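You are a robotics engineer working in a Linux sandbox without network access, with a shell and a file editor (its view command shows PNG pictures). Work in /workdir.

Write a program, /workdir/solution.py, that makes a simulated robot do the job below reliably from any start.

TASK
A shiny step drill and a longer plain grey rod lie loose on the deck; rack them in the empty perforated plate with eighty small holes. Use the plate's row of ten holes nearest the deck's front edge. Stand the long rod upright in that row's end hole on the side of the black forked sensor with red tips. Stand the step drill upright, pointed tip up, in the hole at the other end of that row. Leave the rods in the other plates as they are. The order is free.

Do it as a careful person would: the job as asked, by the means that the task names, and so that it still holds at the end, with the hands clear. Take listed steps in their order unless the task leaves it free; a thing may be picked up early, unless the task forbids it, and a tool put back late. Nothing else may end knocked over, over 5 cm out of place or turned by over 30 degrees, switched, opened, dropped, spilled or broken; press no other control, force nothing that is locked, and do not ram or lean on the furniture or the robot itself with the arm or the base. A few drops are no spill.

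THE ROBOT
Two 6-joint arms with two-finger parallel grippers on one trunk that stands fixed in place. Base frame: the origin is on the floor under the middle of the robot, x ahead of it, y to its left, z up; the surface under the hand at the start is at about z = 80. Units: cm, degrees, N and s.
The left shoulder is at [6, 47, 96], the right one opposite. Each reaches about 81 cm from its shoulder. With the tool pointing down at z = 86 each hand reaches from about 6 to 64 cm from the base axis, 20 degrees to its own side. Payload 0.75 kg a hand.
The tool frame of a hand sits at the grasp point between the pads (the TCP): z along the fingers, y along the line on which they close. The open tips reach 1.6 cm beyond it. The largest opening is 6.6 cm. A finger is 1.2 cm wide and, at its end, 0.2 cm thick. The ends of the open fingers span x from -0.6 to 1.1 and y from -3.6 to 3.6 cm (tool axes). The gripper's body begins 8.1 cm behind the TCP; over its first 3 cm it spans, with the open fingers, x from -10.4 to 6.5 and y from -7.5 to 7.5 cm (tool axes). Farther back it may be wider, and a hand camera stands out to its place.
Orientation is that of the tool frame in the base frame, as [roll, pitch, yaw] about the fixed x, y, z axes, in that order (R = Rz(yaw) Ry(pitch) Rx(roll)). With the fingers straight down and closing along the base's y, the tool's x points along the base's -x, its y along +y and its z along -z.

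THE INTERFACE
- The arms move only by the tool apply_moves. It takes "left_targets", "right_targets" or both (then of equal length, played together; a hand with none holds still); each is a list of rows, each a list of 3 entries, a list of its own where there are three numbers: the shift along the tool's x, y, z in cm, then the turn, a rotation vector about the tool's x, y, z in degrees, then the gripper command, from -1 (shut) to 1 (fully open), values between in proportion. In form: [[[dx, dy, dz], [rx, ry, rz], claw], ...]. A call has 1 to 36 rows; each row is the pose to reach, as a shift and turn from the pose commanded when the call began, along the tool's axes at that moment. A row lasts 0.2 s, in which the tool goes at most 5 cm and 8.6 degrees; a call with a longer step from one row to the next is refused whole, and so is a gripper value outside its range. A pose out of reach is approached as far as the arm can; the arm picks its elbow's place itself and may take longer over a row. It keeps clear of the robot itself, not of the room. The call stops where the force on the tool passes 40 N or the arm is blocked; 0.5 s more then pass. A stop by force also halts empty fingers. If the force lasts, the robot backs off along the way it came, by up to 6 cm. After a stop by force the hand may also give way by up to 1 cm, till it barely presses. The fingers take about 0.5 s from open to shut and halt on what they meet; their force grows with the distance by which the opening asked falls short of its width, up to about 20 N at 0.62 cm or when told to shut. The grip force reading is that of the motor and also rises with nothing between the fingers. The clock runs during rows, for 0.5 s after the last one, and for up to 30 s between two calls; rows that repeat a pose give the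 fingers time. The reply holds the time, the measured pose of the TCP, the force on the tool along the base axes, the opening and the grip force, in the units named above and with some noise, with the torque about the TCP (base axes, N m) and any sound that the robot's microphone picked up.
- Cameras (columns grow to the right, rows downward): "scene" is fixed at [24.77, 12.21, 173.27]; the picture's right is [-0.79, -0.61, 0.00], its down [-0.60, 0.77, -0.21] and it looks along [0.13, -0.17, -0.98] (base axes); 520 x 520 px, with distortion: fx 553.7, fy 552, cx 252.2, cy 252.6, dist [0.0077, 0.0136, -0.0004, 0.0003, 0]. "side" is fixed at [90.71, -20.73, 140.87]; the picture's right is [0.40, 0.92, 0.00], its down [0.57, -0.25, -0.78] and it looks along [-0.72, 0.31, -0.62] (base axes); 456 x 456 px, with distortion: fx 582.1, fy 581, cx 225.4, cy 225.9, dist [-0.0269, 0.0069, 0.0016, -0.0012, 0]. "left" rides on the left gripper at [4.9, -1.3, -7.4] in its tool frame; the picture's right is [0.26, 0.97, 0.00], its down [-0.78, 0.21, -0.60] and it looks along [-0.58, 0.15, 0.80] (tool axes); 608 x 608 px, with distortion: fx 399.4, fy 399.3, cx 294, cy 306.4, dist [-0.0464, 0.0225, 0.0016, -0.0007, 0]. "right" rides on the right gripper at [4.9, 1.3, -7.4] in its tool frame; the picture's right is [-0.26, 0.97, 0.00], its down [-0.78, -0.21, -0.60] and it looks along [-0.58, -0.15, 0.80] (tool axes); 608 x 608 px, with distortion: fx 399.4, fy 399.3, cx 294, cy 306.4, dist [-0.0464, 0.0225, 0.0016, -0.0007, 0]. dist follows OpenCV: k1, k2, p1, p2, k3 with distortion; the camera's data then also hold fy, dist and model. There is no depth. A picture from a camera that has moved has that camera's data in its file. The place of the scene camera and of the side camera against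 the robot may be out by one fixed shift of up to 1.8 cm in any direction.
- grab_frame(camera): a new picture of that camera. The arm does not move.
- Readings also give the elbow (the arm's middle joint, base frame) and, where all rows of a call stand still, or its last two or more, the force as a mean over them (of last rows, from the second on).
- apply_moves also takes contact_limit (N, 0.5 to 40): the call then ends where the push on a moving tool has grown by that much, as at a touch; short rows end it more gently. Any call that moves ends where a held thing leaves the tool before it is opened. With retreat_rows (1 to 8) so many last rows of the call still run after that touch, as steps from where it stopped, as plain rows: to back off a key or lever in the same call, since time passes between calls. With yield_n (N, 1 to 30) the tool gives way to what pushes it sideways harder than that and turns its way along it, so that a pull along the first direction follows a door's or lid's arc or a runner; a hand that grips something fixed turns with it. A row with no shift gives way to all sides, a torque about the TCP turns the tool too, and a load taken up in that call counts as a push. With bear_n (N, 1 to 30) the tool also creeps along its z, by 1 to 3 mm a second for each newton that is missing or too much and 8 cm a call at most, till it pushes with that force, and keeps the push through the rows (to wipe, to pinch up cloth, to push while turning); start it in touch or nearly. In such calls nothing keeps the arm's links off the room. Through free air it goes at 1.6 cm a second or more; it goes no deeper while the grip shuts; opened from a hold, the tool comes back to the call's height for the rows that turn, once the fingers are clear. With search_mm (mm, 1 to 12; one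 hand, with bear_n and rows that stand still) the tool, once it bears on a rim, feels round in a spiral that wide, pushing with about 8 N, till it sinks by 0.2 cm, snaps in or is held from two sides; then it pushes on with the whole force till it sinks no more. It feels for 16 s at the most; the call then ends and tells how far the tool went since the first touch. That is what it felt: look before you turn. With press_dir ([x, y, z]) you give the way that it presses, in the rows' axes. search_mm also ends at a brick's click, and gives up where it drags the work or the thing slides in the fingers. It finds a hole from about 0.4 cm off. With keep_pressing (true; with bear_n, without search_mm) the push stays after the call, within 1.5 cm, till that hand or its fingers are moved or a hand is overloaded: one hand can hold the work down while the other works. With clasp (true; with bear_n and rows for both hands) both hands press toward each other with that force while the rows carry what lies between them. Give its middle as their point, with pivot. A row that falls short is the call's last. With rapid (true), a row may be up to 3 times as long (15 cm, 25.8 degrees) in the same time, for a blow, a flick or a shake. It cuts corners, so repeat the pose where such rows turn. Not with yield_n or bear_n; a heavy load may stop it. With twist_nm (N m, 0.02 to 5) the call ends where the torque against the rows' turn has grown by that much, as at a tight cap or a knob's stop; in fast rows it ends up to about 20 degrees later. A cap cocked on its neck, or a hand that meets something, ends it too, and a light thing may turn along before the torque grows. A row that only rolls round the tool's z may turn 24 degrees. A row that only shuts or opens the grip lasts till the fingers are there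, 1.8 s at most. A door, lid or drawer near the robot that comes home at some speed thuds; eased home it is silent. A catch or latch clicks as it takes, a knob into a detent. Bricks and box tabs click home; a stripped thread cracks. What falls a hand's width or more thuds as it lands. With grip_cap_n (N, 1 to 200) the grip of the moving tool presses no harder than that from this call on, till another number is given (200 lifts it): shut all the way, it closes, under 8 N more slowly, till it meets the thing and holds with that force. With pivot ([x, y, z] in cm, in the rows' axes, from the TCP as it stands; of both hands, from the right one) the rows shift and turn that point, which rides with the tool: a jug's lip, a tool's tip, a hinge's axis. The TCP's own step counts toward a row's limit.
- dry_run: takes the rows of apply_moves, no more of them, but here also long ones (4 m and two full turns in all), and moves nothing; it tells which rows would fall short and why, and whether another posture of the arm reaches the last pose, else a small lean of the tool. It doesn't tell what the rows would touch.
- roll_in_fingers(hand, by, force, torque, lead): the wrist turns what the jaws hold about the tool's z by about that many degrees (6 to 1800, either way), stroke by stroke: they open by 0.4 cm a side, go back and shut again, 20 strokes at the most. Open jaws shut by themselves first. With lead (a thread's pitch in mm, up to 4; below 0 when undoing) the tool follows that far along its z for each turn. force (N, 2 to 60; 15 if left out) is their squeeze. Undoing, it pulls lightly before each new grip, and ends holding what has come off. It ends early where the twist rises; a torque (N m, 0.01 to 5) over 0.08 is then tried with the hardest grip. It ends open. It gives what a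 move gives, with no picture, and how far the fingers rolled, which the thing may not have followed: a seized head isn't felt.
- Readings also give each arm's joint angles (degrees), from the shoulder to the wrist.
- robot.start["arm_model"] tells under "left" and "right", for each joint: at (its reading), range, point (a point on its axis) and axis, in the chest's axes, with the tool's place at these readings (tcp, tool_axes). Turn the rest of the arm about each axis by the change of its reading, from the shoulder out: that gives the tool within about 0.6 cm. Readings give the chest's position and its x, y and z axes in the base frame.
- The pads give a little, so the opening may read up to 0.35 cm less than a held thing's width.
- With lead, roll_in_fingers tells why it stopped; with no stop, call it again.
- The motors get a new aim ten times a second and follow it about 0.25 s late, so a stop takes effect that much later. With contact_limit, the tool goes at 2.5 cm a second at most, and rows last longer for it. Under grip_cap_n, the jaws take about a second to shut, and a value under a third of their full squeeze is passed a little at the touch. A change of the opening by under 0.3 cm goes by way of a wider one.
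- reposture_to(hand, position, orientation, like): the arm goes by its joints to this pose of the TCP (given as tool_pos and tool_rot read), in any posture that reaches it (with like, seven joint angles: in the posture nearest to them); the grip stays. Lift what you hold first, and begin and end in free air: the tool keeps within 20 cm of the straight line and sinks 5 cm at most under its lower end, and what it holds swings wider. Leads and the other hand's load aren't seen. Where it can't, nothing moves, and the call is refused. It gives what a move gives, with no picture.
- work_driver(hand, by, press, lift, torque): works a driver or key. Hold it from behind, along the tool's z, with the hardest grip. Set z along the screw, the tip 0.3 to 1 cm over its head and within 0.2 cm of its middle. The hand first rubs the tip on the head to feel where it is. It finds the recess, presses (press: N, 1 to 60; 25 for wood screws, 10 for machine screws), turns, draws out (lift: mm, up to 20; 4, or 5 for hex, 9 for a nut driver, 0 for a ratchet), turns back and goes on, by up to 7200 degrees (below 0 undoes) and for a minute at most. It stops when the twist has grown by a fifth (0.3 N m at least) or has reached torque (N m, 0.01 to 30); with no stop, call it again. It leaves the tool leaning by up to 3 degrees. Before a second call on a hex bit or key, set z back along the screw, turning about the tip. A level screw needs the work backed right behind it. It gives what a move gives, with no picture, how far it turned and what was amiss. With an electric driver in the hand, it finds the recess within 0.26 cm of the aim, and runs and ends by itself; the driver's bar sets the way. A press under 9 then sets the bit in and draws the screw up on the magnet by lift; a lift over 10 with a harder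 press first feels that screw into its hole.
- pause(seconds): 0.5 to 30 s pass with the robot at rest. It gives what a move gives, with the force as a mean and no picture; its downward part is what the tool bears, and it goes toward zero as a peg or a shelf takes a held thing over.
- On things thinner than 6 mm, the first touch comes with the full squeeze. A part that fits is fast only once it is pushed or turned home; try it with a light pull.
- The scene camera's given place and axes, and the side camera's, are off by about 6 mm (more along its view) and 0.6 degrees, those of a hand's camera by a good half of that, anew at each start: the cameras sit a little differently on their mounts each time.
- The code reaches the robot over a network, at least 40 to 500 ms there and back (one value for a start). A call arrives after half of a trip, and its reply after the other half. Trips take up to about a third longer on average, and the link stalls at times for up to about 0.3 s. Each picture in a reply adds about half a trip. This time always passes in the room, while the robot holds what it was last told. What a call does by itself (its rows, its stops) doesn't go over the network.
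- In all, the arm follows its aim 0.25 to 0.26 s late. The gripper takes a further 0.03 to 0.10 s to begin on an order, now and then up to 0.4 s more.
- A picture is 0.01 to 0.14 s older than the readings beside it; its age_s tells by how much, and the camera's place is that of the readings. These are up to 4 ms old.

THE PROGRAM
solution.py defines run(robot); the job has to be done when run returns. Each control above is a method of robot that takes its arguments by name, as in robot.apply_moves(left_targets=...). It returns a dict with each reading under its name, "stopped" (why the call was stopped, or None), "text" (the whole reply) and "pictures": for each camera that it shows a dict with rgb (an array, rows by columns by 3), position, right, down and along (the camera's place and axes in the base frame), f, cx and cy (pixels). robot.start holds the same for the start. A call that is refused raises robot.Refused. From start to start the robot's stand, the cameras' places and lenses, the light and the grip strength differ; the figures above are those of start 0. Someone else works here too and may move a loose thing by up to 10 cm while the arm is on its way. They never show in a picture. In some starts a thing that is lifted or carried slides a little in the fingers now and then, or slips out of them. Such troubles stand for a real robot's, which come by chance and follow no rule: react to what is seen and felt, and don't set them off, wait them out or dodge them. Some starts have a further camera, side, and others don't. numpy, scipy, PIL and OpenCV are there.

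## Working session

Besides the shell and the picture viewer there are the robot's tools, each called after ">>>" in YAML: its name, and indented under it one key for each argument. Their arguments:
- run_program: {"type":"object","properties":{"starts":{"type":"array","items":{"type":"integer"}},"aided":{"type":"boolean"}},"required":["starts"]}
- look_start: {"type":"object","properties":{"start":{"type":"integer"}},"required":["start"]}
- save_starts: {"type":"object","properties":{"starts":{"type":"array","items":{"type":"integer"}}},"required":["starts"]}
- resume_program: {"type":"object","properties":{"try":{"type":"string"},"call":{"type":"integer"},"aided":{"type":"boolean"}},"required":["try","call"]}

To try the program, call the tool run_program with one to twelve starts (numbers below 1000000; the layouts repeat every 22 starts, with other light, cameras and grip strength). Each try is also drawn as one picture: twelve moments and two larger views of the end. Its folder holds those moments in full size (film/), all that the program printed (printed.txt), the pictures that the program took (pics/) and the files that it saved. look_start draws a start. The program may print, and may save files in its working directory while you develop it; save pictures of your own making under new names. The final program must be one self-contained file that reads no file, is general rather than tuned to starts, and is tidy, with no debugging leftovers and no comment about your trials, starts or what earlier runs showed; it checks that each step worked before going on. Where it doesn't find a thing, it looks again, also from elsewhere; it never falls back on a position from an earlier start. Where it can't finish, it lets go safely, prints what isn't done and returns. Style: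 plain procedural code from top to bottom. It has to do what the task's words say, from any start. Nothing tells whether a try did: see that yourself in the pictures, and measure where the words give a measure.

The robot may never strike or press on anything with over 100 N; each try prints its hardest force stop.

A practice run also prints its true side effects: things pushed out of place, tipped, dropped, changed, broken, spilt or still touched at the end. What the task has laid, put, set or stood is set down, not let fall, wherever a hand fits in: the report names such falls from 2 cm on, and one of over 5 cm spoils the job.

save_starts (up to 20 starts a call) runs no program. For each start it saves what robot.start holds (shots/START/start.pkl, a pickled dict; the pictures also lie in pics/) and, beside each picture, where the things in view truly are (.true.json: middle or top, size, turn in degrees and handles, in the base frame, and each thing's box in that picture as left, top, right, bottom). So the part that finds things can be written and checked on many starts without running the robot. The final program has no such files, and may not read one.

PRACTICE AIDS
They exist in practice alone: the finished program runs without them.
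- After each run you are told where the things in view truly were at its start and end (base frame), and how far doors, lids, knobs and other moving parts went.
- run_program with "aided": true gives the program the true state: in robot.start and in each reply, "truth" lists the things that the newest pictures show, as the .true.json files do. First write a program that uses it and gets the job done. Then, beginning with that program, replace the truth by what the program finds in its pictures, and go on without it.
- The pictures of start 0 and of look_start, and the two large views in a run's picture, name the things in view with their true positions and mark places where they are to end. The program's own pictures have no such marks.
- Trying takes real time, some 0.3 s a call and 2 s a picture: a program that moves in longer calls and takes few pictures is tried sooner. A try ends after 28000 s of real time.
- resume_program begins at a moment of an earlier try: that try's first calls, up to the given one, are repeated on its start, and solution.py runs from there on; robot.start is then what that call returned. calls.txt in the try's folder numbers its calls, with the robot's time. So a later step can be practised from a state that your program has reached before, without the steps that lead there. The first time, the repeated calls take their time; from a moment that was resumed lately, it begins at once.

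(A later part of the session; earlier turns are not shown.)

>>> run_program:
  starts: [200,201,202,203,204,205,206,207,208,209,210,211]

```text
start 200: the program ran to its end; ended at 179 s after 127 calls; force stops 0; side effects: none; picture: runs/030_start200/film.png
truly, at the start (base frame, cm): long carbide rod middle [30.6, 5.0, 80.5], turned -90.0 degrees; plate D row 1 hole 1 top [56.2, 3.2, 86.5], turned -89.0 degrees; step drill middle [32.4, -13.0, 80.5], turned -90.0 degrees; plate D row 1 hole 10 top [56.4, -12.2, 86.5], turned -89.0 degrees; eighty-hole perforated plate middle [62.4, -4.4, 87.6], turned -89.0 degrees; jaws drawer middle [40.2, 18.5, 68.7], slid to 0.0 (shut 0.0, open 42.0); black stop button middle [48.6, -48.5, 85.0], slid to -0.0 (shut 0.0, open 0.4)
truly, at the end (base frame, cm): long carbide rod middle [56.1, 3.3, 92.4], turned 80.0 degrees; plate D row 1 hole 1 top [56.2, 3.2, 86.5], turned -89.0 degrees; step drill middle [56.3, -12.3, 90.6], turned 76.0 degrees; plate D row 1 hole 10 top [56.4, -12.2, 86.5], turned -89.0 degrees; green start button middle [48.6, -43.5, 85.0], slid to -0.0 (shut 0.0, open 0.4); blue count clear button middle [48.6, -53.5, 85.0], slid to -0.0 (shut 0.0, open 0.4); cell light switch middle [48.1, -60.6, 85.2], turned to 90.0 degrees (shut 0.0, open 90.0); jaws drawer middle [40.2, 18.5, 68.7], slid to 0.0 (shut 0.0, open 42.0)
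truly, parts that move: jaws drawer slides from 0 (shut) to 420 (open) mm: 0 at the start, 0 to 0 on the way, 0 at the end; black stop button slides from 0 (shut) to 4 (open) mm: -0 at the start, -0 to -0 on the way, -0 at the end; blue count clear button slides from 0 (shut) to 4 (open) mm: -0 at the start, -0 to -0 on the way, -0 at the end; cell light switch turns from 0 (shut) to 90 (open) degrees: 90 at the start, 90 to 90 on the way, 90 at the end; green start button slides from 0 (shut) to 4 (open) mm: -0 at the start, -0 to -0 on the way, -0 at the end; console emergency stop slides from 0 (shut) to 8 (open) mm: 0 at the start, 0 to 0 on the way, 0 at the end; collets drawer slides from 0 (shut) to 420 (open) mm: 0 at the start, 0 to 0 on the way, 0 at the end; narrow cupboard door turns from 0 (shut) to 100 (open) degrees: 0 at the start, 0 to 0 on the way, 0 at the end
The drill stands in its hole.
The rod stands in its hole.

start 201: the program ran to its end; ended at 206 s after 130 calls; force stops 0; side effects: none; picture: runs/030_start201/film.png
truly, at the start (base frame, cm): long carbide rod middle [30.6, 10.0, 80.5], turned -90.0 degrees; plate D row 1 hole 1 top [56.2, 8.3, 86.5], turned -89.0 degrees; step drill middle [32.4, -8.0, 80.5], turned -90.0 degrees; plate D row 1 hole 10 top [56.4, -7.2, 86.5], turned -89.0 degrees; jaws drawer middle [40.2, 23.5, 68.7], slid to 0.0 (shut 0.0, open 42.0); eighty-hole perforated plate middle [62.4, 0.6, 87.6], turned -89.0 degrees; green start button middle [48.6, -38.5, 85.0], slid to -0.0 (shut 0.0, open 0.4)
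truly, at the end (base frame, cm): long carbide rod middle [56.1, 8.2, 92.4], turned 72.0 degrees; plate D row 1 hole 1 top [56.2, 8.3, 86.5], turned -89.0 degrees; step drill middle [56.3, -7.2, 90.6], turned 9.0 degrees; plate D row 1 hole 10 top [56.4, -7.2, 86.5], turned -89.0 degrees; green start button middle [48.6, -38.5, 85.0], slid to -0.0 (shut 0.0, open 0.4); black stop button middle [48.6, -43.5, 85.0], slid to -0.0 (shut 0.0, open 0.4); cell light switch middle [48.2, -55.6, 85.2], turned to 90.0 degrees (shut 0.0, open 90.0); jaws drawer middle [40.2, 23.5, 68.7], slid to 0.0 (shut 0.0, open 42.0); main switch middle [48.2, -63.1, 85.2], turned to 90.0 degrees (shut 0.0, open 90.0)
truly, parts that move: jaws drawer slides from 0 (shut) to 420 (open) mm: 0 at the start, 0 to 0 on the way, 0 at the end; green start button slides from 0 (shut) to 4 (open) mm: -0 at the start, -0 to -0 on the way, -0 at the end; black stop button slides from 0 (shut) to 4 (open) mm: -0 at the start, -0 to -0 on the way, -0 at the end; cell light switch turns from 0 (shut) to 90 (open) degrees: 90 at the start, 90 to 90 on the way, 90 at the end; main switch turns from 0 (shut) to 90 (open) degrees: 90 at the start, 90 to 90 on the way, 90 at the end
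The drill stands in its hole.
The rod stands in its hole.

start 202: the program ran to its end; ended at 190 s after 131 calls; force stops 0; side effects: none; picture: runs/030_start202/film.png
truly, at the start (base frame, cm): long carbide rod middle [30.6, 0.0, 80.5], turned -90.0 degrees; plate D row 1 hole 1 top [56.2, -1.8, 86.5], turned -89.0 degrees; step drill middle [32.4, -18.0, 80.5], turned -90.0 degrees; plate D row 1 hole 10 top [56.4, -17.2, 86.5], turned -89.0 degrees; eighty-hole perforated plate middle [62.4, -9.4, 87.6], turned -89.0 degrees; jaws drawer middle [40.2, 13.5, 68.7], slid to 0.0 (shut 0.0, open 42.0)
truly, at the end (base frame, cm): long carbide rod middle [56.2, -1.7, 92.4], turned 68.0 degrees; plate D row 1 hole 1 top [56.2, -1.8, 86.5], turned -89.0 degrees; step drill middle [56.4, -17.2, 90.6], turned 65.0 degrees; plate D row 1 hole 10 top [56.4, -17.2, 86.5], turned -89.0 degrees; black stop button middle [48.6, -53.5, 85.0], slid to -0.0 (shut 0.0, open 0.4); blue count clear button middle [48.6, -58.5, 85.0], slid to -0.0 (shut 0.0, open 0.4)
truly, parts that move: jaws drawer slides from 0 (shut) to 420 (open) mm: 0 at the start, 0 to 0 on the way, 0 at the end; console emergency stop slides from 0 (shut) to 8 (open) mm: 0 at the start, 0 to 0 on the way, 0 at the end; black stop button slides from 0 (shut) to 4 (open) mm: -0 at the start, -0 to -0 on the way, -0 at the end; blue count clear button slides from 0 (shut) to 4 (open) mm: -0 at the start, -0 to -0 on the way, -0 at the end
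The drill stands in its hole.
The rod stands in its hole.

start 203: the program ran to its end; ended at 189 s after 138 calls; force stops 0; side effects: none; picture: runs/030_start203/film.png
truly, at the start (base frame, cm): long carbide rod middle [30.6, 5.0, 80.5], turned -90.0 degrees; plate D row 1 hole 1 top [56.2, 3.3, 86.5], turned -89.0 degrees; step drill middle [32.4, -13.0, 80.5], turned -90.0 degrees; plate D row 1 hole 10 top [56.4, -12.2, 86.5], turned -89.0 degrees; green start button middle [48.6, -43.5, 85.0], slid to -0.0 (shut 0.0, open 0.4); black stop button middle [48.6, -48.5, 85.0], slid to -0.0 (shut 0.0, open 0.4); eighty-hole perforated plate middle [62.4, -4.4, 87.6], turned -89.0 degrees; jaws drawer middle [40.2, 18.5, 68.7], slid to 0.0 (shut 0.0, open 42.0)
truly, at the end (base frame, cm): long carbide rod middle [56.2, 3.3, 92.4], turned 128.0 degrees; plate D row 1 hole 1 top [56.2, 3.3, 86.5], turned -89.0 degrees; step drill middle [56.4, -12.2, 90.6], turned 59.0 degrees; plate D row 1 hole 10 top [56.4, -12.2, 86.5], turned -89.0 degrees; green start button middle [48.6, -43.5, 85.0], slid to -0.0 (shut 0.0, open 0.4); black stop button middle [48.6, -48.5, 85.0], slid to -0.0 (shut 0.0, open 0.4); console emergency stop middle [46.9, -65.0, 93.5], slid to 0.0 (shut 0.0, open 0.8); cell light switch middle [48.2, -60.6, 85.2], turned to 90.0 degrees (shut 0.0, open 90.0); jaws drawer middle [40.2, 18.5, 68.7], slid to 0.0 (shut 0.0, open 42.0)
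truly, parts that move: green start button slides from 0 (shut) to 4 (open) mm: -0 at the start, -0 to -0 on the way, -0 at the end; black stop button slides from 0 (shut) to 4 (open) mm: -0 at the start, -0 to -0 on the way, -0 at the end; jaws drawer slides from 0 (shut) to 420 (open) mm: 0 at the start, 0 to 0 on the way, 0 at the end; console emergency stop slides from 0 (shut) to 8 (open) mm: 0 at the start, 0 to 0 on the way, 0 at the end; cell light switch turns from 0 (shut) to 90 (open) degrees: 90 at the start, 90 to 90 on the way, 90 at the end
The drill stands in its hole.
The rod stands in its hole.

start 204: the program ran to its end; ended at 166 s after 120 calls; force stops 0; side effects: none; picture: runs/030_start204/film.png
truly, at the start (base frame, cm): long carbide rod middle [30.6, 10.0, 80.5], turned -90.0 degrees; plate D row 1 hole 1 top [56.2, 8.2, 86.5], turned -89.0 degrees; step drill middle [32.4, -8.0, 80.5], turned -90.0 degrees; plate D row 1 hole 10 top [56.4, -7.2, 86.5], turned -89.0 degrees; jaws drawer middle [40.2, 23.5, 68.7], slid to 0.0 (shut 0.0, open 42.0); eighty-hole perforated plate middle [62.4, 0.6, 87.6], turned -89.0 degrees; green start button middle [48.6, -38.5, 85.0], slid to -0.0 (shut 0.0, open 0.4)
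truly, at the end (base frame, cm): long carbide rod middle [56.1, 8.3, 92.4], turned 74.0 degrees; plate D row 1 hole 1 top [56.2, 8.2, 86.5], turned -89.0 degrees; step drill middle [56.3, -7.2, 90.6], turned 75.0 degrees; plate D row 1 hole 10 top [56.4, -7.2, 86.5], turned -89.0 degrees; green start button middle [48.6, -38.5, 85.0], slid to -0.0 (shut 0.0, open 0.4); black stop button middle [48.6, -43.5, 85.0], slid to -0.0 (shut 0.0, open 0.4); cell light switch middle [48.1, -55.6, 85.2], turned to 90.0 degrees (shut 0.0, open 90.0); jaws drawer middle [40.2, 23.5, 68.7], slid to 0.0 (shut 0.0, open 42.0)
truly, parts that move: jaws drawer slides from 0 (shut) to 420 (open) mm: 0 at the start, 0 to 0 on the way, 0 at the end; green start button slides from 0 (shut) to 4 (open) mm: -0 at the start, -0 to -0 on the way, -0 at the end; console emergency stop slides from 0 (shut) to 8 (open) mm: 0 at the start, 0 to 0 on the way, 0 at the end; black stop button slides from 0 (shut) to 4 (open) mm: -0 at the start, -0 to -0 on the way, -0 at the end; cell light switch turns from 0 (shut) to 90 (open) degrees: 90 at the start, 90 to 90 on the way, 90 at the end
The drill stands in its hole.
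The rod stands in its hole.

start 205: the program ran to its end; ended at 222 s after 180 calls; force stops 0; side effects: none; picture: runs/030_start205/film.png
truly, at the start (base frame, cm): long carbide rod middle [30.6, 0.0, 80.5], turned -90.0 degrees; plate D row 1 hole 1 top [56.2, -1.8, 86.5], turned -89.0 degrees; step drill middle [32.4, -18.0, 80.5], turned -90.0 degrees; plate D row 1 hole 10 top [56.4, -17.2, 86.5], turned -89.0 degrees; jaws drawer middle [40.2, 13.5, 68.7], slid to 0.0 (shut 0.0, open 42.0); eighty-hole perforated plate middle [62.4, -9.4, 87.6], turned -89.0 degrees; green start button middle [48.6, -48.5, 85.0], slid to -0.0 (shut 0.0, open 0.4)
truly, at the end (base frame, cm): long carbide rod middle [56.1, -1.7, 92.4], turned 77.0 degrees; plate D row 1 hole 1 top [56.2, -1.7, 86.5], turned -90.0 degrees; step drill middle [56.2, -17.2, 90.6], turned 56.0 degrees; plate D row 1 hole 10 top [56.3, -17.2, 86.5], turned -90.0 degrees; green start button middle [48.6, -48.5, 85.0], slid to -0.0 (shut 0.0, open 0.4)
truly, parts that move: jaws drawer slides from 0 (shut) to 420 (open) mm: 0 at the start, 0 to 0 on the way, 0 at the end; green start button slides from 0 (shut) to 4 (open) mm: -0 at the start, -0 to -0 on the way, -0 at the end; blue count clear button slides from 0 (shut) to 4 (open) mm: -0 at the start, -0 to -0 on the way, -0 at the end; black stop button slides from 0 (shut) to 4 (open) mm: -0 at the start, -0 to -0 on the way, -0 at the end; cell light switch turns from 0 (shut) to 90 (open) degrees: 90 at the start, 90 to 90 on the way, 90 at the end; console emergency stop slides from 0 (shut) to 8 (open) mm: 0 at the start, 0 to 0 on the way, 0 at the end; narrow cupboard door turns from 0 (shut) to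 100 (open) degrees: 0 at the start, 0 to 0 on the way, 0 at the end; collets drawer slides from 0 (shut) to 420 (open) mm: 0 at the start, 0 to 0 on the way, 0 at the end
The drill stands in its hole.
The rod stands in its hole.

start 206: the program ran to its end; ended at 168 s after 124 calls; force stops 0; side effects: none; picture: runs/030_start206/film.png
truly, at the start (base frame, cm): long carbide rod middle [30.6, 5.0, 80.5], turned -90.0 degrees; plate D row 1 hole 1 top [56.2, 3.3, 86.5], turned -89.0 degrees; step drill middle [32.4, -13.0, 80.5], turned -90.0 degrees; plate D row 1 hole 10 top [56.4, -12.2, 86.5], turned -89.0 degrees; eighty-hole perforated plate middle [62.4, -4.4, 87.6], turned -89.0 degrees
truly, at the end (base frame, cm): long carbide rod middle [56.2, 3.3, 92.4], turned 78.0 degrees; plate D row 1 hole 1 top [56.1, 3.2, 86.5], turned -90.0 degrees; step drill middle [56.2, -12.3, 90.6], turned 67.0 degrees; plate D row 1 hole 10 top [56.3, -12.3, 86.5], turned -90.0 degrees; green start button middle [48.6, -43.5, 85.0], slid to -0.0 (shut 0.0, open 0.4); blue count clear button middle [48.6, -53.5, 85.0], slid to -0.0 (shut 0.0, open 0.4); console emergency stop middle [46.9, -65.0, 93.5], slid to 0.0 (shut 0.0, open 0.8)
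truly, parts that move: green start button slides from 0 (shut) to 4 (open) mm: -0 at the start, -0 to -0 on the way, -0 at the end; console emergency stop slides from 0 (shut) to 8 (open) mm: 0 at the start, 0 to 0 on the way, 0 at the end; cell light switch turns from 0 (shut) to 90 (open) degrees: 90 at the start, 90 to 90 on the way, 90 at the end; jaws drawer slides from 0 (shut) to 420 (open) mm: 0 at the start, 0 to 0 on the way, 0 at the end; blue count clear button slides from 0 (shut) to 4 (open) mm: -0 at the start, -0 to -0 on the way, -0 at the end
The drill stands in its hole.
The rod stands in its hole.

start 207: the program ran to its end; ended at 238 s after 164 calls; force stops 0; side effects: none; picture: runs/030_start207/film.png
truly, at the start (base frame, cm): long carbide rod middle [30.6, 10.0, 80.5], turned -90.0 degrees; plate D row 1 hole 1 top [56.2, 8.3, 86.5], turned -89.0 degrees; step drill middle [32.4, -8.0, 80.5], turned -90.0 degrees; plate D row 1 hole 10 top [56.4, -7.2, 86.5], turned -89.0 degrees; green start button middle [48.6, -38.5, 85.0], slid to -0.0 (shut 0.0, open 0.4); eighty-hole perforated plate middle [62.4, 0.6, 87.6], turned -89.0 degrees; jaws drawer middle [40.2, 23.5, 68.7], slid to 0.0 (shut 0.0, open 42.0); black stop button middle [48.6, -43.5, 85.0], slid to -0.0 (shut 0.0, open 0.4); blue count clear button middle [48.6, -48.5, 85.0], slid to -0.0 (shut 0.0, open 0.4)
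truly, at the end (base frame, cm): long carbide rod middle [56.2, 8.3, 92.4], turned -152.0 degrees; plate D row 1 hole 1 top [56.2, 8.3, 86.5], turned -89.0 degrees; step drill middle [56.4, -7.2, 90.6], turned 9.0 degrees; plate D row 1 hole 10 top [56.4, -7.2, 86.5], turned -89.0 degrees; green start button middle [48.6, -38.5, 85.0], slid to -0.0 (shut 0.0, open 0.4); black stop button middle [48.6, -43.5, 85.0], slid to -0.0 (shut 0.0, open 0.4); blue count clear button middle [48.6, -48.5, 85.0], slid to -0.0 (shut 0.0, open 0.4); cell light switch middle [48.2, -55.6, 85.2], turned to 90.0 degrees (shut 0.0, open 90.0); jaws drawer middle [40.2, 23.5, 68.7], slid to 0.0 (shut 0.0, open 42.0); main switch middle [48.2, -63.1, 85.2], turned to 90.0 degrees (shut 0.0, open 90.0)
truly, parts that move: green start button slides from 0 (shut) to 4 (open) mm: -0 at the start, -0 to -0 on the way, -0 at the end; jaws drawer slides from 0 (shut) to 420 (open) mm: 0 at the start, 0 to 0 on the way, 0 at the end; black stop button slides from 0 (shut) to 4 (open) mm: -0 at the start, -0 to -0 on the way, -0 at the end; blue count clear button slides from 0 (shut) to 4 (open) mm: -0 at the start, -0 to -0 on the way, -0 at the end; cell light switch turns from 0 (shut) to 90 (open) degrees: 90 at the start, 90 to 90 on the way, 90 at the end; main switch turns from 0 (shut) to 90 (open) degrees: 90 at the start, 90 to 90 on the way, 90 at the end; console emergency stop slides from 0 (shut) to 8 (open) mm: 0 at the start, 0 to 0 on the way, 0 at the end; collets drawer slides from 0 (shut) to 420 (open) mm: 0 at the start, 0 to 0 on the way, 0 at the end
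The drill stands in its hole.
The rod stands in its hole.

start 208: the program ran to its end; ended at 288 s after 177 calls; force stops 0; side effects: none; picture: runs/030_start208/film.png
truly, at the start (base frame, cm): long carbide rod middle [30.6, 0.0, 80.5], turned -90.0 degrees; plate D row 1 hole 1 top [56.2, -1.8, 86.5], turned -89.0 degrees; step drill middle [32.4, -18.0, 80.5], turned -90.0 degrees; plate D row 1 hole 10 top [56.4, -17.2, 86.5], turned -89.0 degrees; eighty-hole perforated plate middle [62.4, -9.4, 87.6], turned -89.0 degrees; jaws drawer middle [40.2, 13.5, 68.7], slid to 0.0 (shut 0.0, open 42.0); green start button middle [48.6, -48.5, 85.0], slid to -0.0 (shut 0.0, open 0.4)
truly, at the end (base frame, cm): long carbide rod middle [56.2, -1.8, 92.4], turned 70.0 degrees; plate D row 1 hole 1 top [56.2, -1.8, 86.5], turned -89.0 degrees; step drill middle [56.4, -17.3, 90.6], turned 44.0 degrees; plate D row 1 hole 10 top [56.4, -17.2, 86.5], turned -89.0 degrees; green start button middle [48.6, -48.5, 85.0], slid to -0.0 (shut 0.0, open 0.4); black stop button middle [48.6, -53.5, 85.0], slid to -0.0 (shut 0.0, open 0.4); blue count clear button middle [48.6, -58.5, 85.0], slid to -0.0 (shut 0.0, open 0.4); console emergency stop middle [46.9, -70.0, 93.5], slid to 0.0 (shut 0.0, open 0.8); cell light switch middle [48.1, -65.6, 85.2], turned to 90.0 degrees (shut 0.0, open 90.0)
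truly, parts that move: jaws drawer slides from 0 (shut) to 420 (open) mm: 0 at the start, 0 to 0 on the way, 0 at the end; green start button slides from 0 (shut) to 4 (open) mm: -0 at the start, -0 to -0 on the way, -0 at the end; black stop button slides from 0 (shut) to 4 (open) mm: -0 at the start, -0 to -0 on the way, -0 at the end; console emergency stop slides from 0 (shut) to 8 (open) mm: 0 at the start, 0 to 0 on the way, 0 at the end; cell light switch turns from 0 (shut) to 90 (open) degrees: 90 at the start, 90 to 90 on the way, 90 at the end; blue count clear button slides from 0 (shut) to 4 (open) mm: -0 at the start, -0 to -0 on the way, -0 at the end
The drill stands in its hole.
The rod stands in its hole.

start 209: the program ran to its end; ended at 248 s after 140 calls; force stops 0; side effects: none; picture: runs/030_start209/film.png
truly, at the start (base frame, cm): long carbide rod middle [30.6, 5.0, 80.5], turned -90.0 degrees; plate D row 1 hole 1 top [56.2, 3.3, 86.5], turned -89.0 degrees; step drill middle [32.4, -13.0, 80.5], turned -90.0 degrees; plate D row 1 hole 10 top [56.4, -12.2, 86.5], turned -89.0 degrees; eighty-hole perforated plate middle [62.4, -4.4, 87.6], turned -89.0 degrees; jaws drawer middle [40.2, 18.5, 68.7], slid to 0.0 (shut 0.0, open 42.0); green start button middle [48.6, -43.5, 85.0], slid to -0.0 (shut 0.0, open 0.4); black stop button middle [48.6, -48.5, 85.0], slid to -0.0 (shut 0.0, open 0.4)
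truly, at the end (base frame, cm): long carbide rod middle [56.2, 3.3, 92.4], turned 21.0 degrees; plate D row 1 hole 1 top [56.2, 3.3, 86.5], turned -89.0 degrees; step drill middle [56.4, -12.2, 90.6], turned 60.0 degrees; plate D row 1 hole 10 top [56.4, -12.2, 86.5], turned -89.0 degrees; green start button middle [48.6, -43.5, 85.0], slid to -0.0 (shut 0.0, open 0.4); blue count clear button middle [48.6, -53.5, 85.0], slid to -0.0 (shut 0.0, open 0.4); cell light switch middle [48.2, -60.6, 85.2], turned to 90.0 degrees (shut 0.0, open 90.0); jaws drawer middle [40.2, 18.5, 68.7], slid to 0.0 (shut 0.0, open 42.0)
truly, parts that move: jaws drawer slides from 0 (shut) to 420 (open) mm: 0 at the start, 0 to 0 on the way, 0 at the end; green start button slides from 0 (shut) to 4 (open) mm: -0 at the start, -0 to -0 on the way, -0 at the end; black stop button slides from 0 (shut) to 4 (open) mm: -0 at the start, -0 to -0 on the way, -0 at the end; blue count clear button slides from 0 (shut) to 4 (open) mm: -0 at the start, -0 to -0 on the way, -0 at the end; cell light switch turns from 0 (shut) to 90 (open) degrees: 90 at the start, 90 to 90 on the way, 90 at the end; console emergency stop slides from 0 (shut) to 8 (open) mm: 0 at the start, 0 to 0 on the way, 0 at the end; narrow cupboard door turns from 0 (shut) to 100 (open) degrees: 0 at the start, 0 to 0 on the way, 0 at the end
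The drill stands in its hole.
The rod stands in its hole.

start 210: the program ran to its end; ended at 240 s after 171 calls; force stops 0; side effects: none; picture: runs/030_start210/film.png
truly, at the start (base frame, cm): long carbide rod middle [30.6, 10.0, 80.5], turned -90.0 degrees; plate D row 1 hole 1 top [56.2, 8.3, 86.5], turned -89.0 degrees; step drill middle [32.4, -8.0, 80.5], turned -90.0 degrees; plate D row 1 hole 10 top [56.4, -7.2, 86.5], turned -89.0 degrees; eighty-hole perforated plate middle [62.4, 0.6, 87.6], turned -89.0 degrees; green start button middle [48.6, -38.5, 85.0], slid to -0.0 (shut 0.0, open 0.4); black stop button middle [48.6, -43.5, 85.0], slid to -0.0 (shut 0.0, open 0.4); jaws drawer middle [40.2, 23.5, 68.7], slid to 0.0 (shut 0.0, open 42.0); blue count clear button middle [48.6, -48.5, 85.0], slid to -0.0 (shut 0.0, open 0.4)
truly, at the end (base frame, cm): long carbide rod middle [56.2, 8.2, 92.4], turned 68.0 degrees; plate D row 1 hole 1 top [56.2, 8.3, 86.5], turned -89.0 degrees; step drill middle [56.4, -7.2, 90.6], turned 146.0 degrees; plate D row 1 hole 10 top [56.4, -7.2, 86.5], turned -89.0 degrees; green start button middle [48.6, -38.5, 85.0], slid to -0.0 (shut 0.0, open 0.4); black stop button middle [48.6, -43.5, 85.0], slid to -0.0 (shut 0.0, open 0.4); blue count clear button middle [48.6, -48.5, 85.0], slid to -0.0 (shut 0.0, open 0.4); console emergency stop middle [46.9, -60.0, 93.5], slid to 0.0 (shut 0.0, open 0.8); cell light switch middle [48.2, -55.6, 85.2], turned to 90.0 degrees (shut 0.0, open 90.0); main switch middle [48.2, -63.1, 85.2], turned to 90.0 degrees (shut 0.0, open 90.0)
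truly, parts that move: green start button slides from 0 (shut) to 4 (open) mm: -0 at the start, -0 to -0 on the way, -0 at the end; black stop button slides from 0 (shut) to 4 (open) mm: -0 at the start, -0 to -0 on the way, -0 at the end; jaws drawer slides from 0 (shut) to 420 (open) mm: 0 at the start, 0 to 0 on the way, 0 at the end; blue count clear button slides from 0 (shut) to 4 (open) mm: -0 at the start, -0 to -0 on the way, -0 at the end; console emergency stop slides from 0 (shut) to 8 (open) mm: 0 at the start, 0 to 0 on the way, 0 at the end; cell light switch turns from 0 (shut) to 90 (open) degrees: 90 at the start, 90 to 90 on the way, 90 at the end; main switch turns from 0 (shut) to 90 (open) degrees: 90 at the start, 90 to 90 on the way, 90 at the end
The drill stands in its hole.
The rod stands in its hole.

start 211: the program ran to its end; ended at 226 s after 175 calls; force stops 0; side effects: none; picture: runs/030_start211/film.png
truly, at the start (base frame, cm): long carbide rod middle [30.6, 0.0, 80.5], turned -90.0 degrees; plate D row 1 hole 1 top [56.2, -1.8, 86.5], turned -89.0 degrees; step drill middle [32.4, -18.0, 80.5], turned -90.0 degrees; plate D row 1 hole 10 top [56.4, -17.2, 86.5], turned -89.0 degrees; jaws drawer middle [40.2, 13.5, 68.7], slid to 0.0 (shut 0.0, open 42.0); eighty-hole perforated plate middle [62.4, -9.4, 87.6], turned -89.0 degrees
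truly, at the end (base frame, cm): long carbide rod middle [56.2, -1.7, 92.4], turned 80.0 degrees; plate D row 1 hole 1 top [56.2, -1.8, 86.5], turned -89.0 degrees; step drill middle [56.4, -17.2, 90.6], turned -87.0 degrees; plate D row 1 hole 10 top [56.4, -17.2, 86.5], turned -89.0 degrees; blue count clear button middle [48.6, -58.5, 85.0], slid to -0.0 (shut 0.0, open 0.4)
truly, parts that move: jaws drawer slides from 0 (shut) to 420 (open) mm: 0 at the start, 0 to 0 on the way, 0 at the end; green start button slides from 0 (shut) to 4 (open) mm: -0 at the start, -0 to -0 on the way, -0 at the end; black stop button slides from 0 (shut) to 4 (open) mm: -0 at the start, -0 to -0 on the way, -0 at the end; blue count clear button slides from 0 (shut) to 4 (open) mm: -0 at the start, -0 to -0 on the way, -0 at the end; console emergency stop slides from 0 (shut) to 8 (open) mm: 0 at the start, 0 to 0 on the way, 0 at the end; cell light switch turns from 0 (shut) to 90 (open) degrees: 90 at the start, 90 to 90 on the way, 90 at the end; narrow cupboard door turns from 0 (shut) to 100 (open) degrees: 0 at the start, 0 to 0 on the way, 0 at the end
The drill stands in its hole.
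The rod stands in its hole.
```

```bash
cd /workdir && ls; python3 dev/brief.py 030 | head -150
```

```text
dev
pics
runs
shots
solution.py
src
src_026
start0
200 | drill az-21 t0.19 hold4.7 n10/u0 d2.44 [.341.] | rod az-11 t-0.45 hold5.2 n10/u0 d2.42 [.91.91] T170.1
201 | drill az-12 nolook nolook | drill az-12 t0.31 hold4.5 n10/u0 d2.45 [.861.] | rod az-11 t0.36 hold4.9 n9/u0 d2.41 [.77.8] T195.1
202 | drill az-21 t-0.01 hold4.7 n11/u0 d2.48 [.671.] | rod az-19 t0.70 hold5.0 n10/u0 d2.57 [.84.77] T179.9
203 | drill az-21 t0.15 hold4.5 n9/u0 d2.41 [.731.] | rod az-11 t-0.03 STOP stopped in@77 EMPTY-lifted@77 | rod az-11 t-0.07 hold5.3 n10/u0 d2.56 [.9.81] T179.7
204 | drill az-12 t-0.06 hold4.9 n10/u0 d2.45 [.911.] | rod az-11 t0.04 hold4.9 n9/u1 d2.38 [.85.79] T156.6
205 | drill az-21 nolook nolook | drill az-21 t-0.26 hold4.4 n21/u0 d2.45 [.61.] | rod az-19 t0.20 hold4.3 n11/u0 d2.46 [.91.71] T211.6
206 | drill az-21 t-0.62 hold4.8 n9/u0 d2.53 [.561.] | rod az-11 t-0.11 hold5.3 n10/u0 d2.44 [.83.78] T159.1
207 | drill az-15 t0.15 STOP stopped in@17 EMPTY-lifted@17 | drill az-15 t0.13 STOP stopped in@31 EMPTY-lifted@31 | drill az-15 t0.10 hold5.4 n11/u0 d2.45 [.921.] | rod az-11 t-0.34 STOP stopped in@107 EMPTY-lifted@107 | rod az-11 t-0.36 hold5.0 n9/u0 d2.48 [.87.68] T227.9
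208 | drill az-21 t-0.21 EMPTY-lifted@18 | drill az-21 t-0.31 STOP stopped in@31 EMPTY-lifted@31 | drill az-21 t-0.30 hold5.0 n10/u0 d2.44 [.911.] | rod az-15 t-0.08 hold4.8 SLIDE+0.4@163 n18/u0 d2.53 [.87.78] T277.1
209 | drill az-22 t-0.40 hold4.9 n9/u0 d2.47 [.91.] | rod az-12 t-0.20 STOP stopped in@76 EMPTY-lifted@76 | rod az-12 t-0.22 hold5.3 n11/u0 d2.55 [.84.69] T236.3
210 | drill az-12 nolook nolook | drill az-12 t-0.26 hold4.9 n10/u0 d2.44 [.951.] | rod az-11 t-0.45 STOP stopped in@87 EMPTY-lifted@87 | rod az-11 t-0.45 STOP stopped in@100 EMPTY-lifted@100 | rod az-11 t-0.42 STOP stopped in@114 EMPTY-lifted@114 | rod az-11 t-0.51 hold5.1 n9/u0 d2.58 [.89.78] T230.8
211 | drill az-21 t-0.99 EMPTY-shut@18 EMPTY-lifted@20 | drill az-21 t-0.90 hold5.0 n11/u0 d2.47 [.91.] | rod az-15 t-0.09 hold4.6 n20/u0 d2.45 [.79.6] T216.1
```

```bash
cd /workdir && cat dev/mk.sh; wc -l src/* dev/final.py; sed -n 1,330p dev/final.py
```

```text
cd /workdir
cat src/[a-k]_*.py dev/dbg.py | sed "s/^MODE=''/MODE='$1'/" > dev/core.py
cat src/[a-k]_*.py | grep -v '#DBG' > dev/final.py
if [ "$1" = final ]; then cp dev/final.py solution.py; else cp dev/core.py solution.py; fi
python3 -c "import solution"; python3 -m pyflakes dev/final.py 2>/dev/null
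    63 src/a_head.py
    60 src/b_cam.py
    84 src/c_deck.py
   125 src/d_arm.py
   155 src/e_plate.py
   129 src/f_rod.py
    74 src/g_plan.py
   100 src/h_find.py
   106 src/i_pick.py
   166 src/j_rack.py
    51 src/k_job.py
  1081 dev/final.py
  2194 total
"""Rack the step drill and the long rod in the end holes of the empty plate's front row."""
from itertools import product

import cv2
import numpy as np
from scipy.optimize import least_squares
from scipy.spatial import cKDTree
from scipy.spatial.transform import Rotation

UP = np.array([0.0, 0.0, 1.0])
OTHER = {"left": "right", "right": "left"}
SIDE = {"left": 1, "right": -1}

DECK_Z = 80.0
DECK_SPAN = (11.0, 36.0)
PLATE_Z = 89.0
GUARD_Z = 95.2
HOLE_DEPTH = 2.5
SKEW = 3.0
PITCH = np.array([1.74, 1.72])
RADIUS = 0.545
LENGTH = {"drill": 8.2, "rod": 11.8}
FOOT_TO_GRIP = {"drill": 4.9, "rod": 5.0}

PICK_LEAN = 30
TIP = 4.5
APPROACHES = {"left": (-12, -16, -20, -25, -30), "right": (-22, -19, -16, -13, -10)}
GRIP_POINT = np.array([0.2, 0.0, 1.1])
LENS = {"left": np.array([4.9, -1.3, -7.4]), "right": np.array([4.9, 1.3, -7.4])}
OPEN_FINGERS = ([(-1, -0.33), (-0.29, -0.35), (-0.25, -0.22), (-0.85, 1), (-1, 1)],
                [(1, 0.17), (0.33, -0.18), (0.25, -0.05), (0.44, 1), (1, 1)])

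S = {}


# ---------------------------------------------------------------- geometry

def unit(v):
    v = np.asarray(v, float)
    return v / np.linalg.norm(v, axis=-1, keepdims=True)


def turn(rotvec):
    return Rotation.from_rotvec(rotvec, degrees=True).as_matrix()


def turn_of(matrix):
    return Rotation.from_matrix(matrix).as_rotvec(degrees=True)


def heading(degrees):
    return np.array([np.cos(np.radians(degrees)), np.sin(np.radians(degrees)), 0.0])


def bearing(v):
    return float(np.degrees(np.arctan2(v[1], v[0])))


def leaning(azimuth, lean):
    """Tool axes: the fingers lean from straight down toward the azimuth, camera underneath."""
    return turn([0, 0, azimuth]) @ turn([0, 180 - lean, 0])


# ---------------------------------------------------------------- cameras

def camera_of(picture):
    u, _, v = np.linalg.svd(np.array([picture["right"], picture["down"], picture["along"]], float))
    rgb = np.asarray(picture["rgb"], np.uint8)
    grey = cv2.cvtColor(rgb, cv2.COLOR_RGB2GRAY).astype(np.float32)
    return {"at": np.array(picture["position"], float), "axes": u @ v,
            "rgb": rgb, "grey": grey, "covered": np.zeros_like(grey),
            "K": np.array([[picture["f"], 0, picture["cx"]],
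                           [0, picture.get("fy", picture["f"]), picture["cy"]], [0, 0, 1.0]]),
            "dist": np.array(picture.get("dist", np.zeros(5)), float)}


def project(cam, points):
    """Pixels of points; those behind or far beside the camera land outside the picture."""
    c = (np.asarray(points, float) - cam["at"]) @ cam["axes"].T
    depth = np.maximum(c[..., 2], 1e-3)
    x, y = np.clip(c[..., 0] / depth, -1.3, 1.3), np.clip(c[..., 1] / depth, -1.3, 1.3)
    k1, k2, p1, p2, k3 = cam["dist"]
    r = x * x + y * y
    g = 1 + r * (k1 + r * (k2 + r * k3))
    K = cam["K"]
    return np.stack([K[0, 0] * (x * g + 2 * p1 * x * y + p2 * (r + 2 * x * x)) + K[0, 2],
                     K[1, 1] * (y * g + p1 * (r + 2 * y * y) + 2 * p2 * x * y) + K[1, 2]], -1)


def rays(cam, pixels):
    flat = cv2.undistortPoints(np.asarray(pixels, float).reshape(-1, 1, 2), cam["K"], cam["dist"]).reshape(-1, 2)
    return unit(np.c_[flat, np.ones(len(flat))] @ cam["axes"])


def on_level(cam, pixels, z):
    d = rays(cam, pixels)
    return cam["at"] + d * ((z - cam["at"][2]) / np.minimum(d[:, 2], -1e-3))[:, None]


def in_view(cam, pixels, border=2):
    rows, columns = cam["grey"].shape
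    return ((pixels[..., 0] > border) & (pixels[..., 0] < columns - 1 - border)
            & (pixels[..., 1] > border) & (pixels[..., 1] < rows - 1 - border))


def sample(image, pixels):
    flat = pixels.reshape(-1, pixels.shape[-2], 2).astype(np.float32)
    values = cv2.remap(image, flat[..., 0], flat[..., 1], cv2.INTER_LINEAR, borderMode=cv2.BORDER_REPLICATE)
    return values.reshape(pixels.shape[:-1])


def cover_open_fingers(cam, hand):
    """Marks the two corners of a hand's picture that its open fingers fill."""
    for outline in OPEN_FINGERS:
        corners = np.array(outline) * [SIDE[hand], 1] * np.diag(cam["K"])[:2] + cam["K"][:2, 2]
        cv2.fillConvexPoly(cam["covered"], corners.astype(np.int32), 1)


def shifted(cam, change):
    """The camera turned by change[:3] (degrees, base axes) and moved by change[3:]."""
    return dict(cam, at=cam["at"] + change[3:6], axes=cam["axes"] @ turn(change[:3]).T)


# ---------------------------------------------------------------- things lying on the deck

def deck_patch(cam, origin, along, a, b):
    """Log brightness of the level of a lying rod's axis, on a grid along and across a direction."""
    points = origin + a[:, None, None] * along + b[None, :, None] * np.cross(UP, along)
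    pixels = project(cam, points)
    return np.log(sample(cam["grey"], pixels) + 10), in_view(cam, pixels) & (sample(cam["covered"], pixels) < 0.5)


def strips(cam, origin, length):
    """Middles and directions of the likeliest strips round origin that are busy across and calm all round."""
    step, half = 0.125, 256
    a = np.arange(-half, half + 1) * step
    patch, seen = deck_patch(cam, origin, heading(0), a, a)
    slopes = np.gradient(cv2.GaussianBlur(patch, (0, 0), 0.8), step)
    part, reach, found = round(0.22 * length / step), round((0.54 * length + 0.6) / step), []
    for angle in range(0, 180, 4):
        along = heading(angle)
        rise = np.abs(along[0] * slopes[1] - along[1] * slopes[0])
        busy = np.where(seen, rise / (rise + 0.8), 0).astype(np.float32)
        busy = cv2.warpAffine(busy, cv2.getRotationMatrix2D((half, half), -angle, 1), busy.shape)
        core, flank, end = (cv2.blur(busy, size) for size in ((9, part), (5, 4 * part), (9, 7)))
        score = (np.minimum.reduce([np.roll(core, round(k * part), 0) for k in (-1.5, -0.5, 0.5, 1.5)])
                 - 0.5 * sum(np.roll(flank, k, 1) for k in (-11, 11)) - 0.3 * sum(np.roll(end, k, 0) for k in (-reach, reach)))
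        for row, column in np.argwhere((score > 0.14) & (score == cv2.dilate(score, np.ones((25, 25), np.uint8)))):
            found.append((score[row, column], origin + a[row] * along + a[column] * np.cross(UP, along), along))
    best = []
    for score, middle, along in sorted(found, key=lambda strip: -strip[0]):
        if all(np.linalg.norm(middle - other) > 2.0 for other, _ in best):
            best.append((middle, along))
    return best


def measure_bar(kind, cam, middle, along, deck):
    """Middle, direction, length and flutes of a bar on the deck, or None if it isn't a whole, free bar."""
    step, length = 0.05, LENGTH[kind]
    a, b = np.arange(-length / 2 - 2.2, length / 2 + 2.2, step), np.arange(-1.8, 1.81, step)
    blur = max(1.0, 0.7 * np.linalg.norm(cam["at"] - middle) / cam["K"][0, 0] / step)
    body, core = np.abs(a) < length / 2 - 0.8, np.abs(b) < 0.4
    for _ in range(3):
        patch, seen = deck_patch(cam, middle, along, a, b)
        patch = cv2.GaussianBlur(patch, (0, 0), blur)
        across, lengthwise = np.abs(np.gradient(patch, axis=1)) / step, np.abs(np.gradient(patch, axis=0)) / step
        busy = cv2.blur(across, (int(2 * RADIUS / step) + 3, 1))
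        slope, offset = np.polyfit(a[body], b[np.argmax(busy[body] * (np.abs(b) < 0.9), axis=1)], 1)
        middle = middle + offset * np.cross(UP, along)
        along = unit(along + slope * np.cross(UP, along))
    profile = np.maximum(across - 0.5 * lengthwise, 0.5 * across)[:, core].mean(1)
    level = np.median(profile[body])
    part, dip = (0.28, 1.0) if kind == "drill" else (0.35, 0.4)
    inside = np.flatnonzero(profile > part * level)
    stretch = max(np.split(inside, np.flatnonzero(np.diff(inside) > dip / step) + 1), key=len)
    if len(stretch) < 4 / step or stretch[0] < 0.5 / step or stretch[-1] > len(a) - 0.5 / step:
        return None
    first, last = stretch[0], stretch[-1]
    near = slice(first - 8, last + 9)
    flanks = [np.median(patch[near][:, side * b > 1.2]) for side in (-1, 1)]
    calm = np.median(across[near][:, np.abs(b) > 1.2])
    if not seen[near][:, np.abs(b) < 0.8].all() or level < max(0.8, 6 * calm) or max(flanks) < deck - 0.45:
        return None
    n = int(2.4 / step)
    flutes = [lengthwise[first + 8:first + 8 + n, core].mean(), lengthwise[last - 8 - n:last - 8, core].mean()]
    return {"middle": middle + along * (a[first] + a[last]) / 2, "to_foot": along * (1 if flutes[0] > flutes[1] else -1),
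            "length": a[last] - a[first], "flutes": max(flutes) / (min(flutes) + 0.03)}


def find_bar(kind, cam, plate):
    """The drill or the rod on the deck in this picture, placed by its known length; or None."""
    below = np.r_[cam["at"][:2], DECK_Z + RADIUS]
    before = (plate["corner"] - below) @ plate["axes"][0]
    deck, seen = deck_patch(cam, below, plate["axes"][0], before - np.linspace(16, 31, 30), np.arange(-20, 20, 0.5))
    if not seen.any():
        return None
    for middle, along in strips(cam, below, LENGTH[kind]):
        on_deck = DECK_SPAN[0] < (plate["corner"] - middle) @ plate["axes"][0] < DECK_SPAN[1]
        bar = on_deck and measure_bar(kind, cam, middle, along, np.median(deck[seen]))
        if bar and abs(bar["length"] / LENGTH[kind] - 1) < 0.14 and (kind == "rod" or bar["flutes"] > 2.0):
            return dict(bar, middle=cam["at"] + (bar["middle"] - cam["at"]) * LENGTH[kind] / bar["length"])
    return None


# ---------------------------------------------------------------- arms

JOINTS = [0, 1, 3, 4, 5, 6]
SLACK = np.array([0.5, 2.6, 1.2, 0.9, 0.9, 1.0])


def read_arm_models(start):
    chest = np.array(start["chest position"], float)
    for hand in OTHER:
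        m = start["arm_model"][hand]
        u, _, v = np.linalg.svd(np.array(m["tool_axes"], float).T)
        S[hand] = {"at": np.array(m["at"], float)[JOINTS], "range": np.array(m["range"], float)[JOINTS],
                   "point": np.array(m["point"], float)[JOINTS] + chest, "axis": unit(np.array(m["axis"])[JOINTS]),
                   "tcp": np.array(m["tcp"], float) + chest, "tool": u @ v, "claw": 1.0, "error": None}


def forward(hand, q):
    """Tool place, tool axes and the tool's motion (cm, degrees) for a degree of each joint."""
    arm = S[hand]
    R, t, points, axes = np.eye(3), np.zeros(3), [], []
    for step, point, axis in zip(turn((q - arm["at"])[:, None] * arm["axis"]), arm["point"], arm["axis"]):
        points.append(R @ point + t)
        axes.append(R @ axis)
        t, R = t + R @ (point - step @ point), R @ step
    p = R @ arm["tcp"] + t
    return p, R @ arm["tool"], np.c_[np.radians(np.cross(axes, p - np.array(points))), axes].T


def inverse(hand, p, R, seed=None):
    """Joint angles with the elbow and wrist bent the usual way, or None if there are none."""
    low, high = S[hand]["range"].T + [[4], [-4]]
    low[2], low[4] = 22, 12
    weight = np.array([1, 1, 1, 0.3, 0.3, 0.3])
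    for start in ([seed] if seed is not None else []) + [[45, 25, 75, 0, 60, roll] for roll in (0, -110, 110)]:
        q = np.clip(np.array(start, float), low, high)
        for _ in range(40):
            here, axes, J = forward(hand, q)
            miss, J = weight * np.r_[p - here, turn_of(R @ axes.T)], weight[:, None] * J
            if np.linalg.norm(miss) < 0.01:
                return q
            step = np.linalg.solve(J.T @ J + 2e-4 * np.eye(6), J.T @ miss)
            q = np.clip(q + step * min(1, 30 / np.abs(step).max()), low, high)
    return None


def pose(hand):
    now = S["now"]
    return (np.array(now[hand + "_tool_pos"], float),
            Rotation.from_euler("xyz", now[hand + "_tool_rot"], degrees=True).as_matrix())


def joints(hand):
    return np.array(S["now"][hand + "_joint angles"], float)[JOINTS]


def gap(hand):
    return float(S["now"][hand + "_finger_gap"])


def look(name):
    cam = camera_of(S["robot"].grab_frame(camera=name)["pictures"][name])
    if name in OTHER and S[name]["claw"] == 1:
        cover_open_fingers(cam, name)
    return cam


def play(hand, steps, **options):
    """One call through (shift, turn) pairs in base axes, counted from the present command."""
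    R = pose(hand)[1]
    rows = [[(R.T @ shift).tolist(), (R.T @ rotvec).tolist(), S[hand]["claw"]] for shift, rotvec in steps]
    try:
        S["now"] = S["robot"].apply_moves(**{hand + "_targets": rows}, **options)
    except S["robot"].Refused as refusal:
        print("A move was refused:", refusal)
        return False
    return S["now"]["stopped"] is None


def nudge(hand, shift, rotvec=(0, 0, 0), speed=2.0, **options):
    shift, rotvec = np.array(shift, float), np.array(rotvec, float)
    n = int(np.clip(np.ceil(max(np.linalg.norm(shift) / speed, np.linalg.norm(rotvec) / 5)), 1, 35))
    return play(hand, [(shift * k / n, rotvec * k / n) for k in [*range(1, n + 1), n]], **options)


def set_claw(hand, opening):
    claw = float(np.clip(opening / 3.3 - 1, -1, 1))
    if claw != S[hand]["claw"]:
        S[hand]["claw"] = claw
        play(hand, [(np.zeros(3), np.zeros(3))] * 4)


def travel(hand, p, R, speed=2.5):
    """Straight to a pose, the wrist turning as its joints run evenly; tells whether it got there."""
    q0 = joints(hand)
    q1 = inverse(hand, p, R, q0)
    if q1 is None:
        return False
    p0 = pose(hand)[0]
    n = int(np.ceil(max(np.linalg.norm(p - p0) / speed, np.linalg.norm(q1 - q0) / 6.5, 2)))
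    places = [p0 + (p - p0) * k / n for k in range(n + 1)]
    axes = [forward(hand, q0 + (q1 - q0) * k / n)[1] for k in range(n + 1)]
    for first in range(0, n, 18):
        steps = [(places[k] - places[first], turn_of(axes[k] @ axes[first].T))
                 for k in range(first + 1, min(first + 18, n) + 1)]
        if not play(hand, fine_enough(steps)):
            return False
    here, now = pose(hand)
    miss, twist = p - here, turn_of(R @ now.T)
    if np.linalg.norm(miss) > 1.0 or np.linalg.norm(twist) > 3:
        nudge(hand, 0.7 * miss, 0.7 * twist)
    return np.linalg.norm(p - pose(hand)[0]) < 3.5


def fine_enough(steps):
    """The same way with a row put in wherever one would be too long."""
    rows, last = [], (np.zeros(3), np.zeros(3))
    for shift, rotvec in steps:
        if np.linalg.norm(turn_of(turn(rotvec) @ turn(last[1]).T)) > 8.3:
            rows.append(((shift + last[0]) / 2, (rotvec + last[1]) / 2))
        last = (shift, rotvec)
        rows.append(last)
    return rows


# ---------------------------------------------------------------- the plate
```

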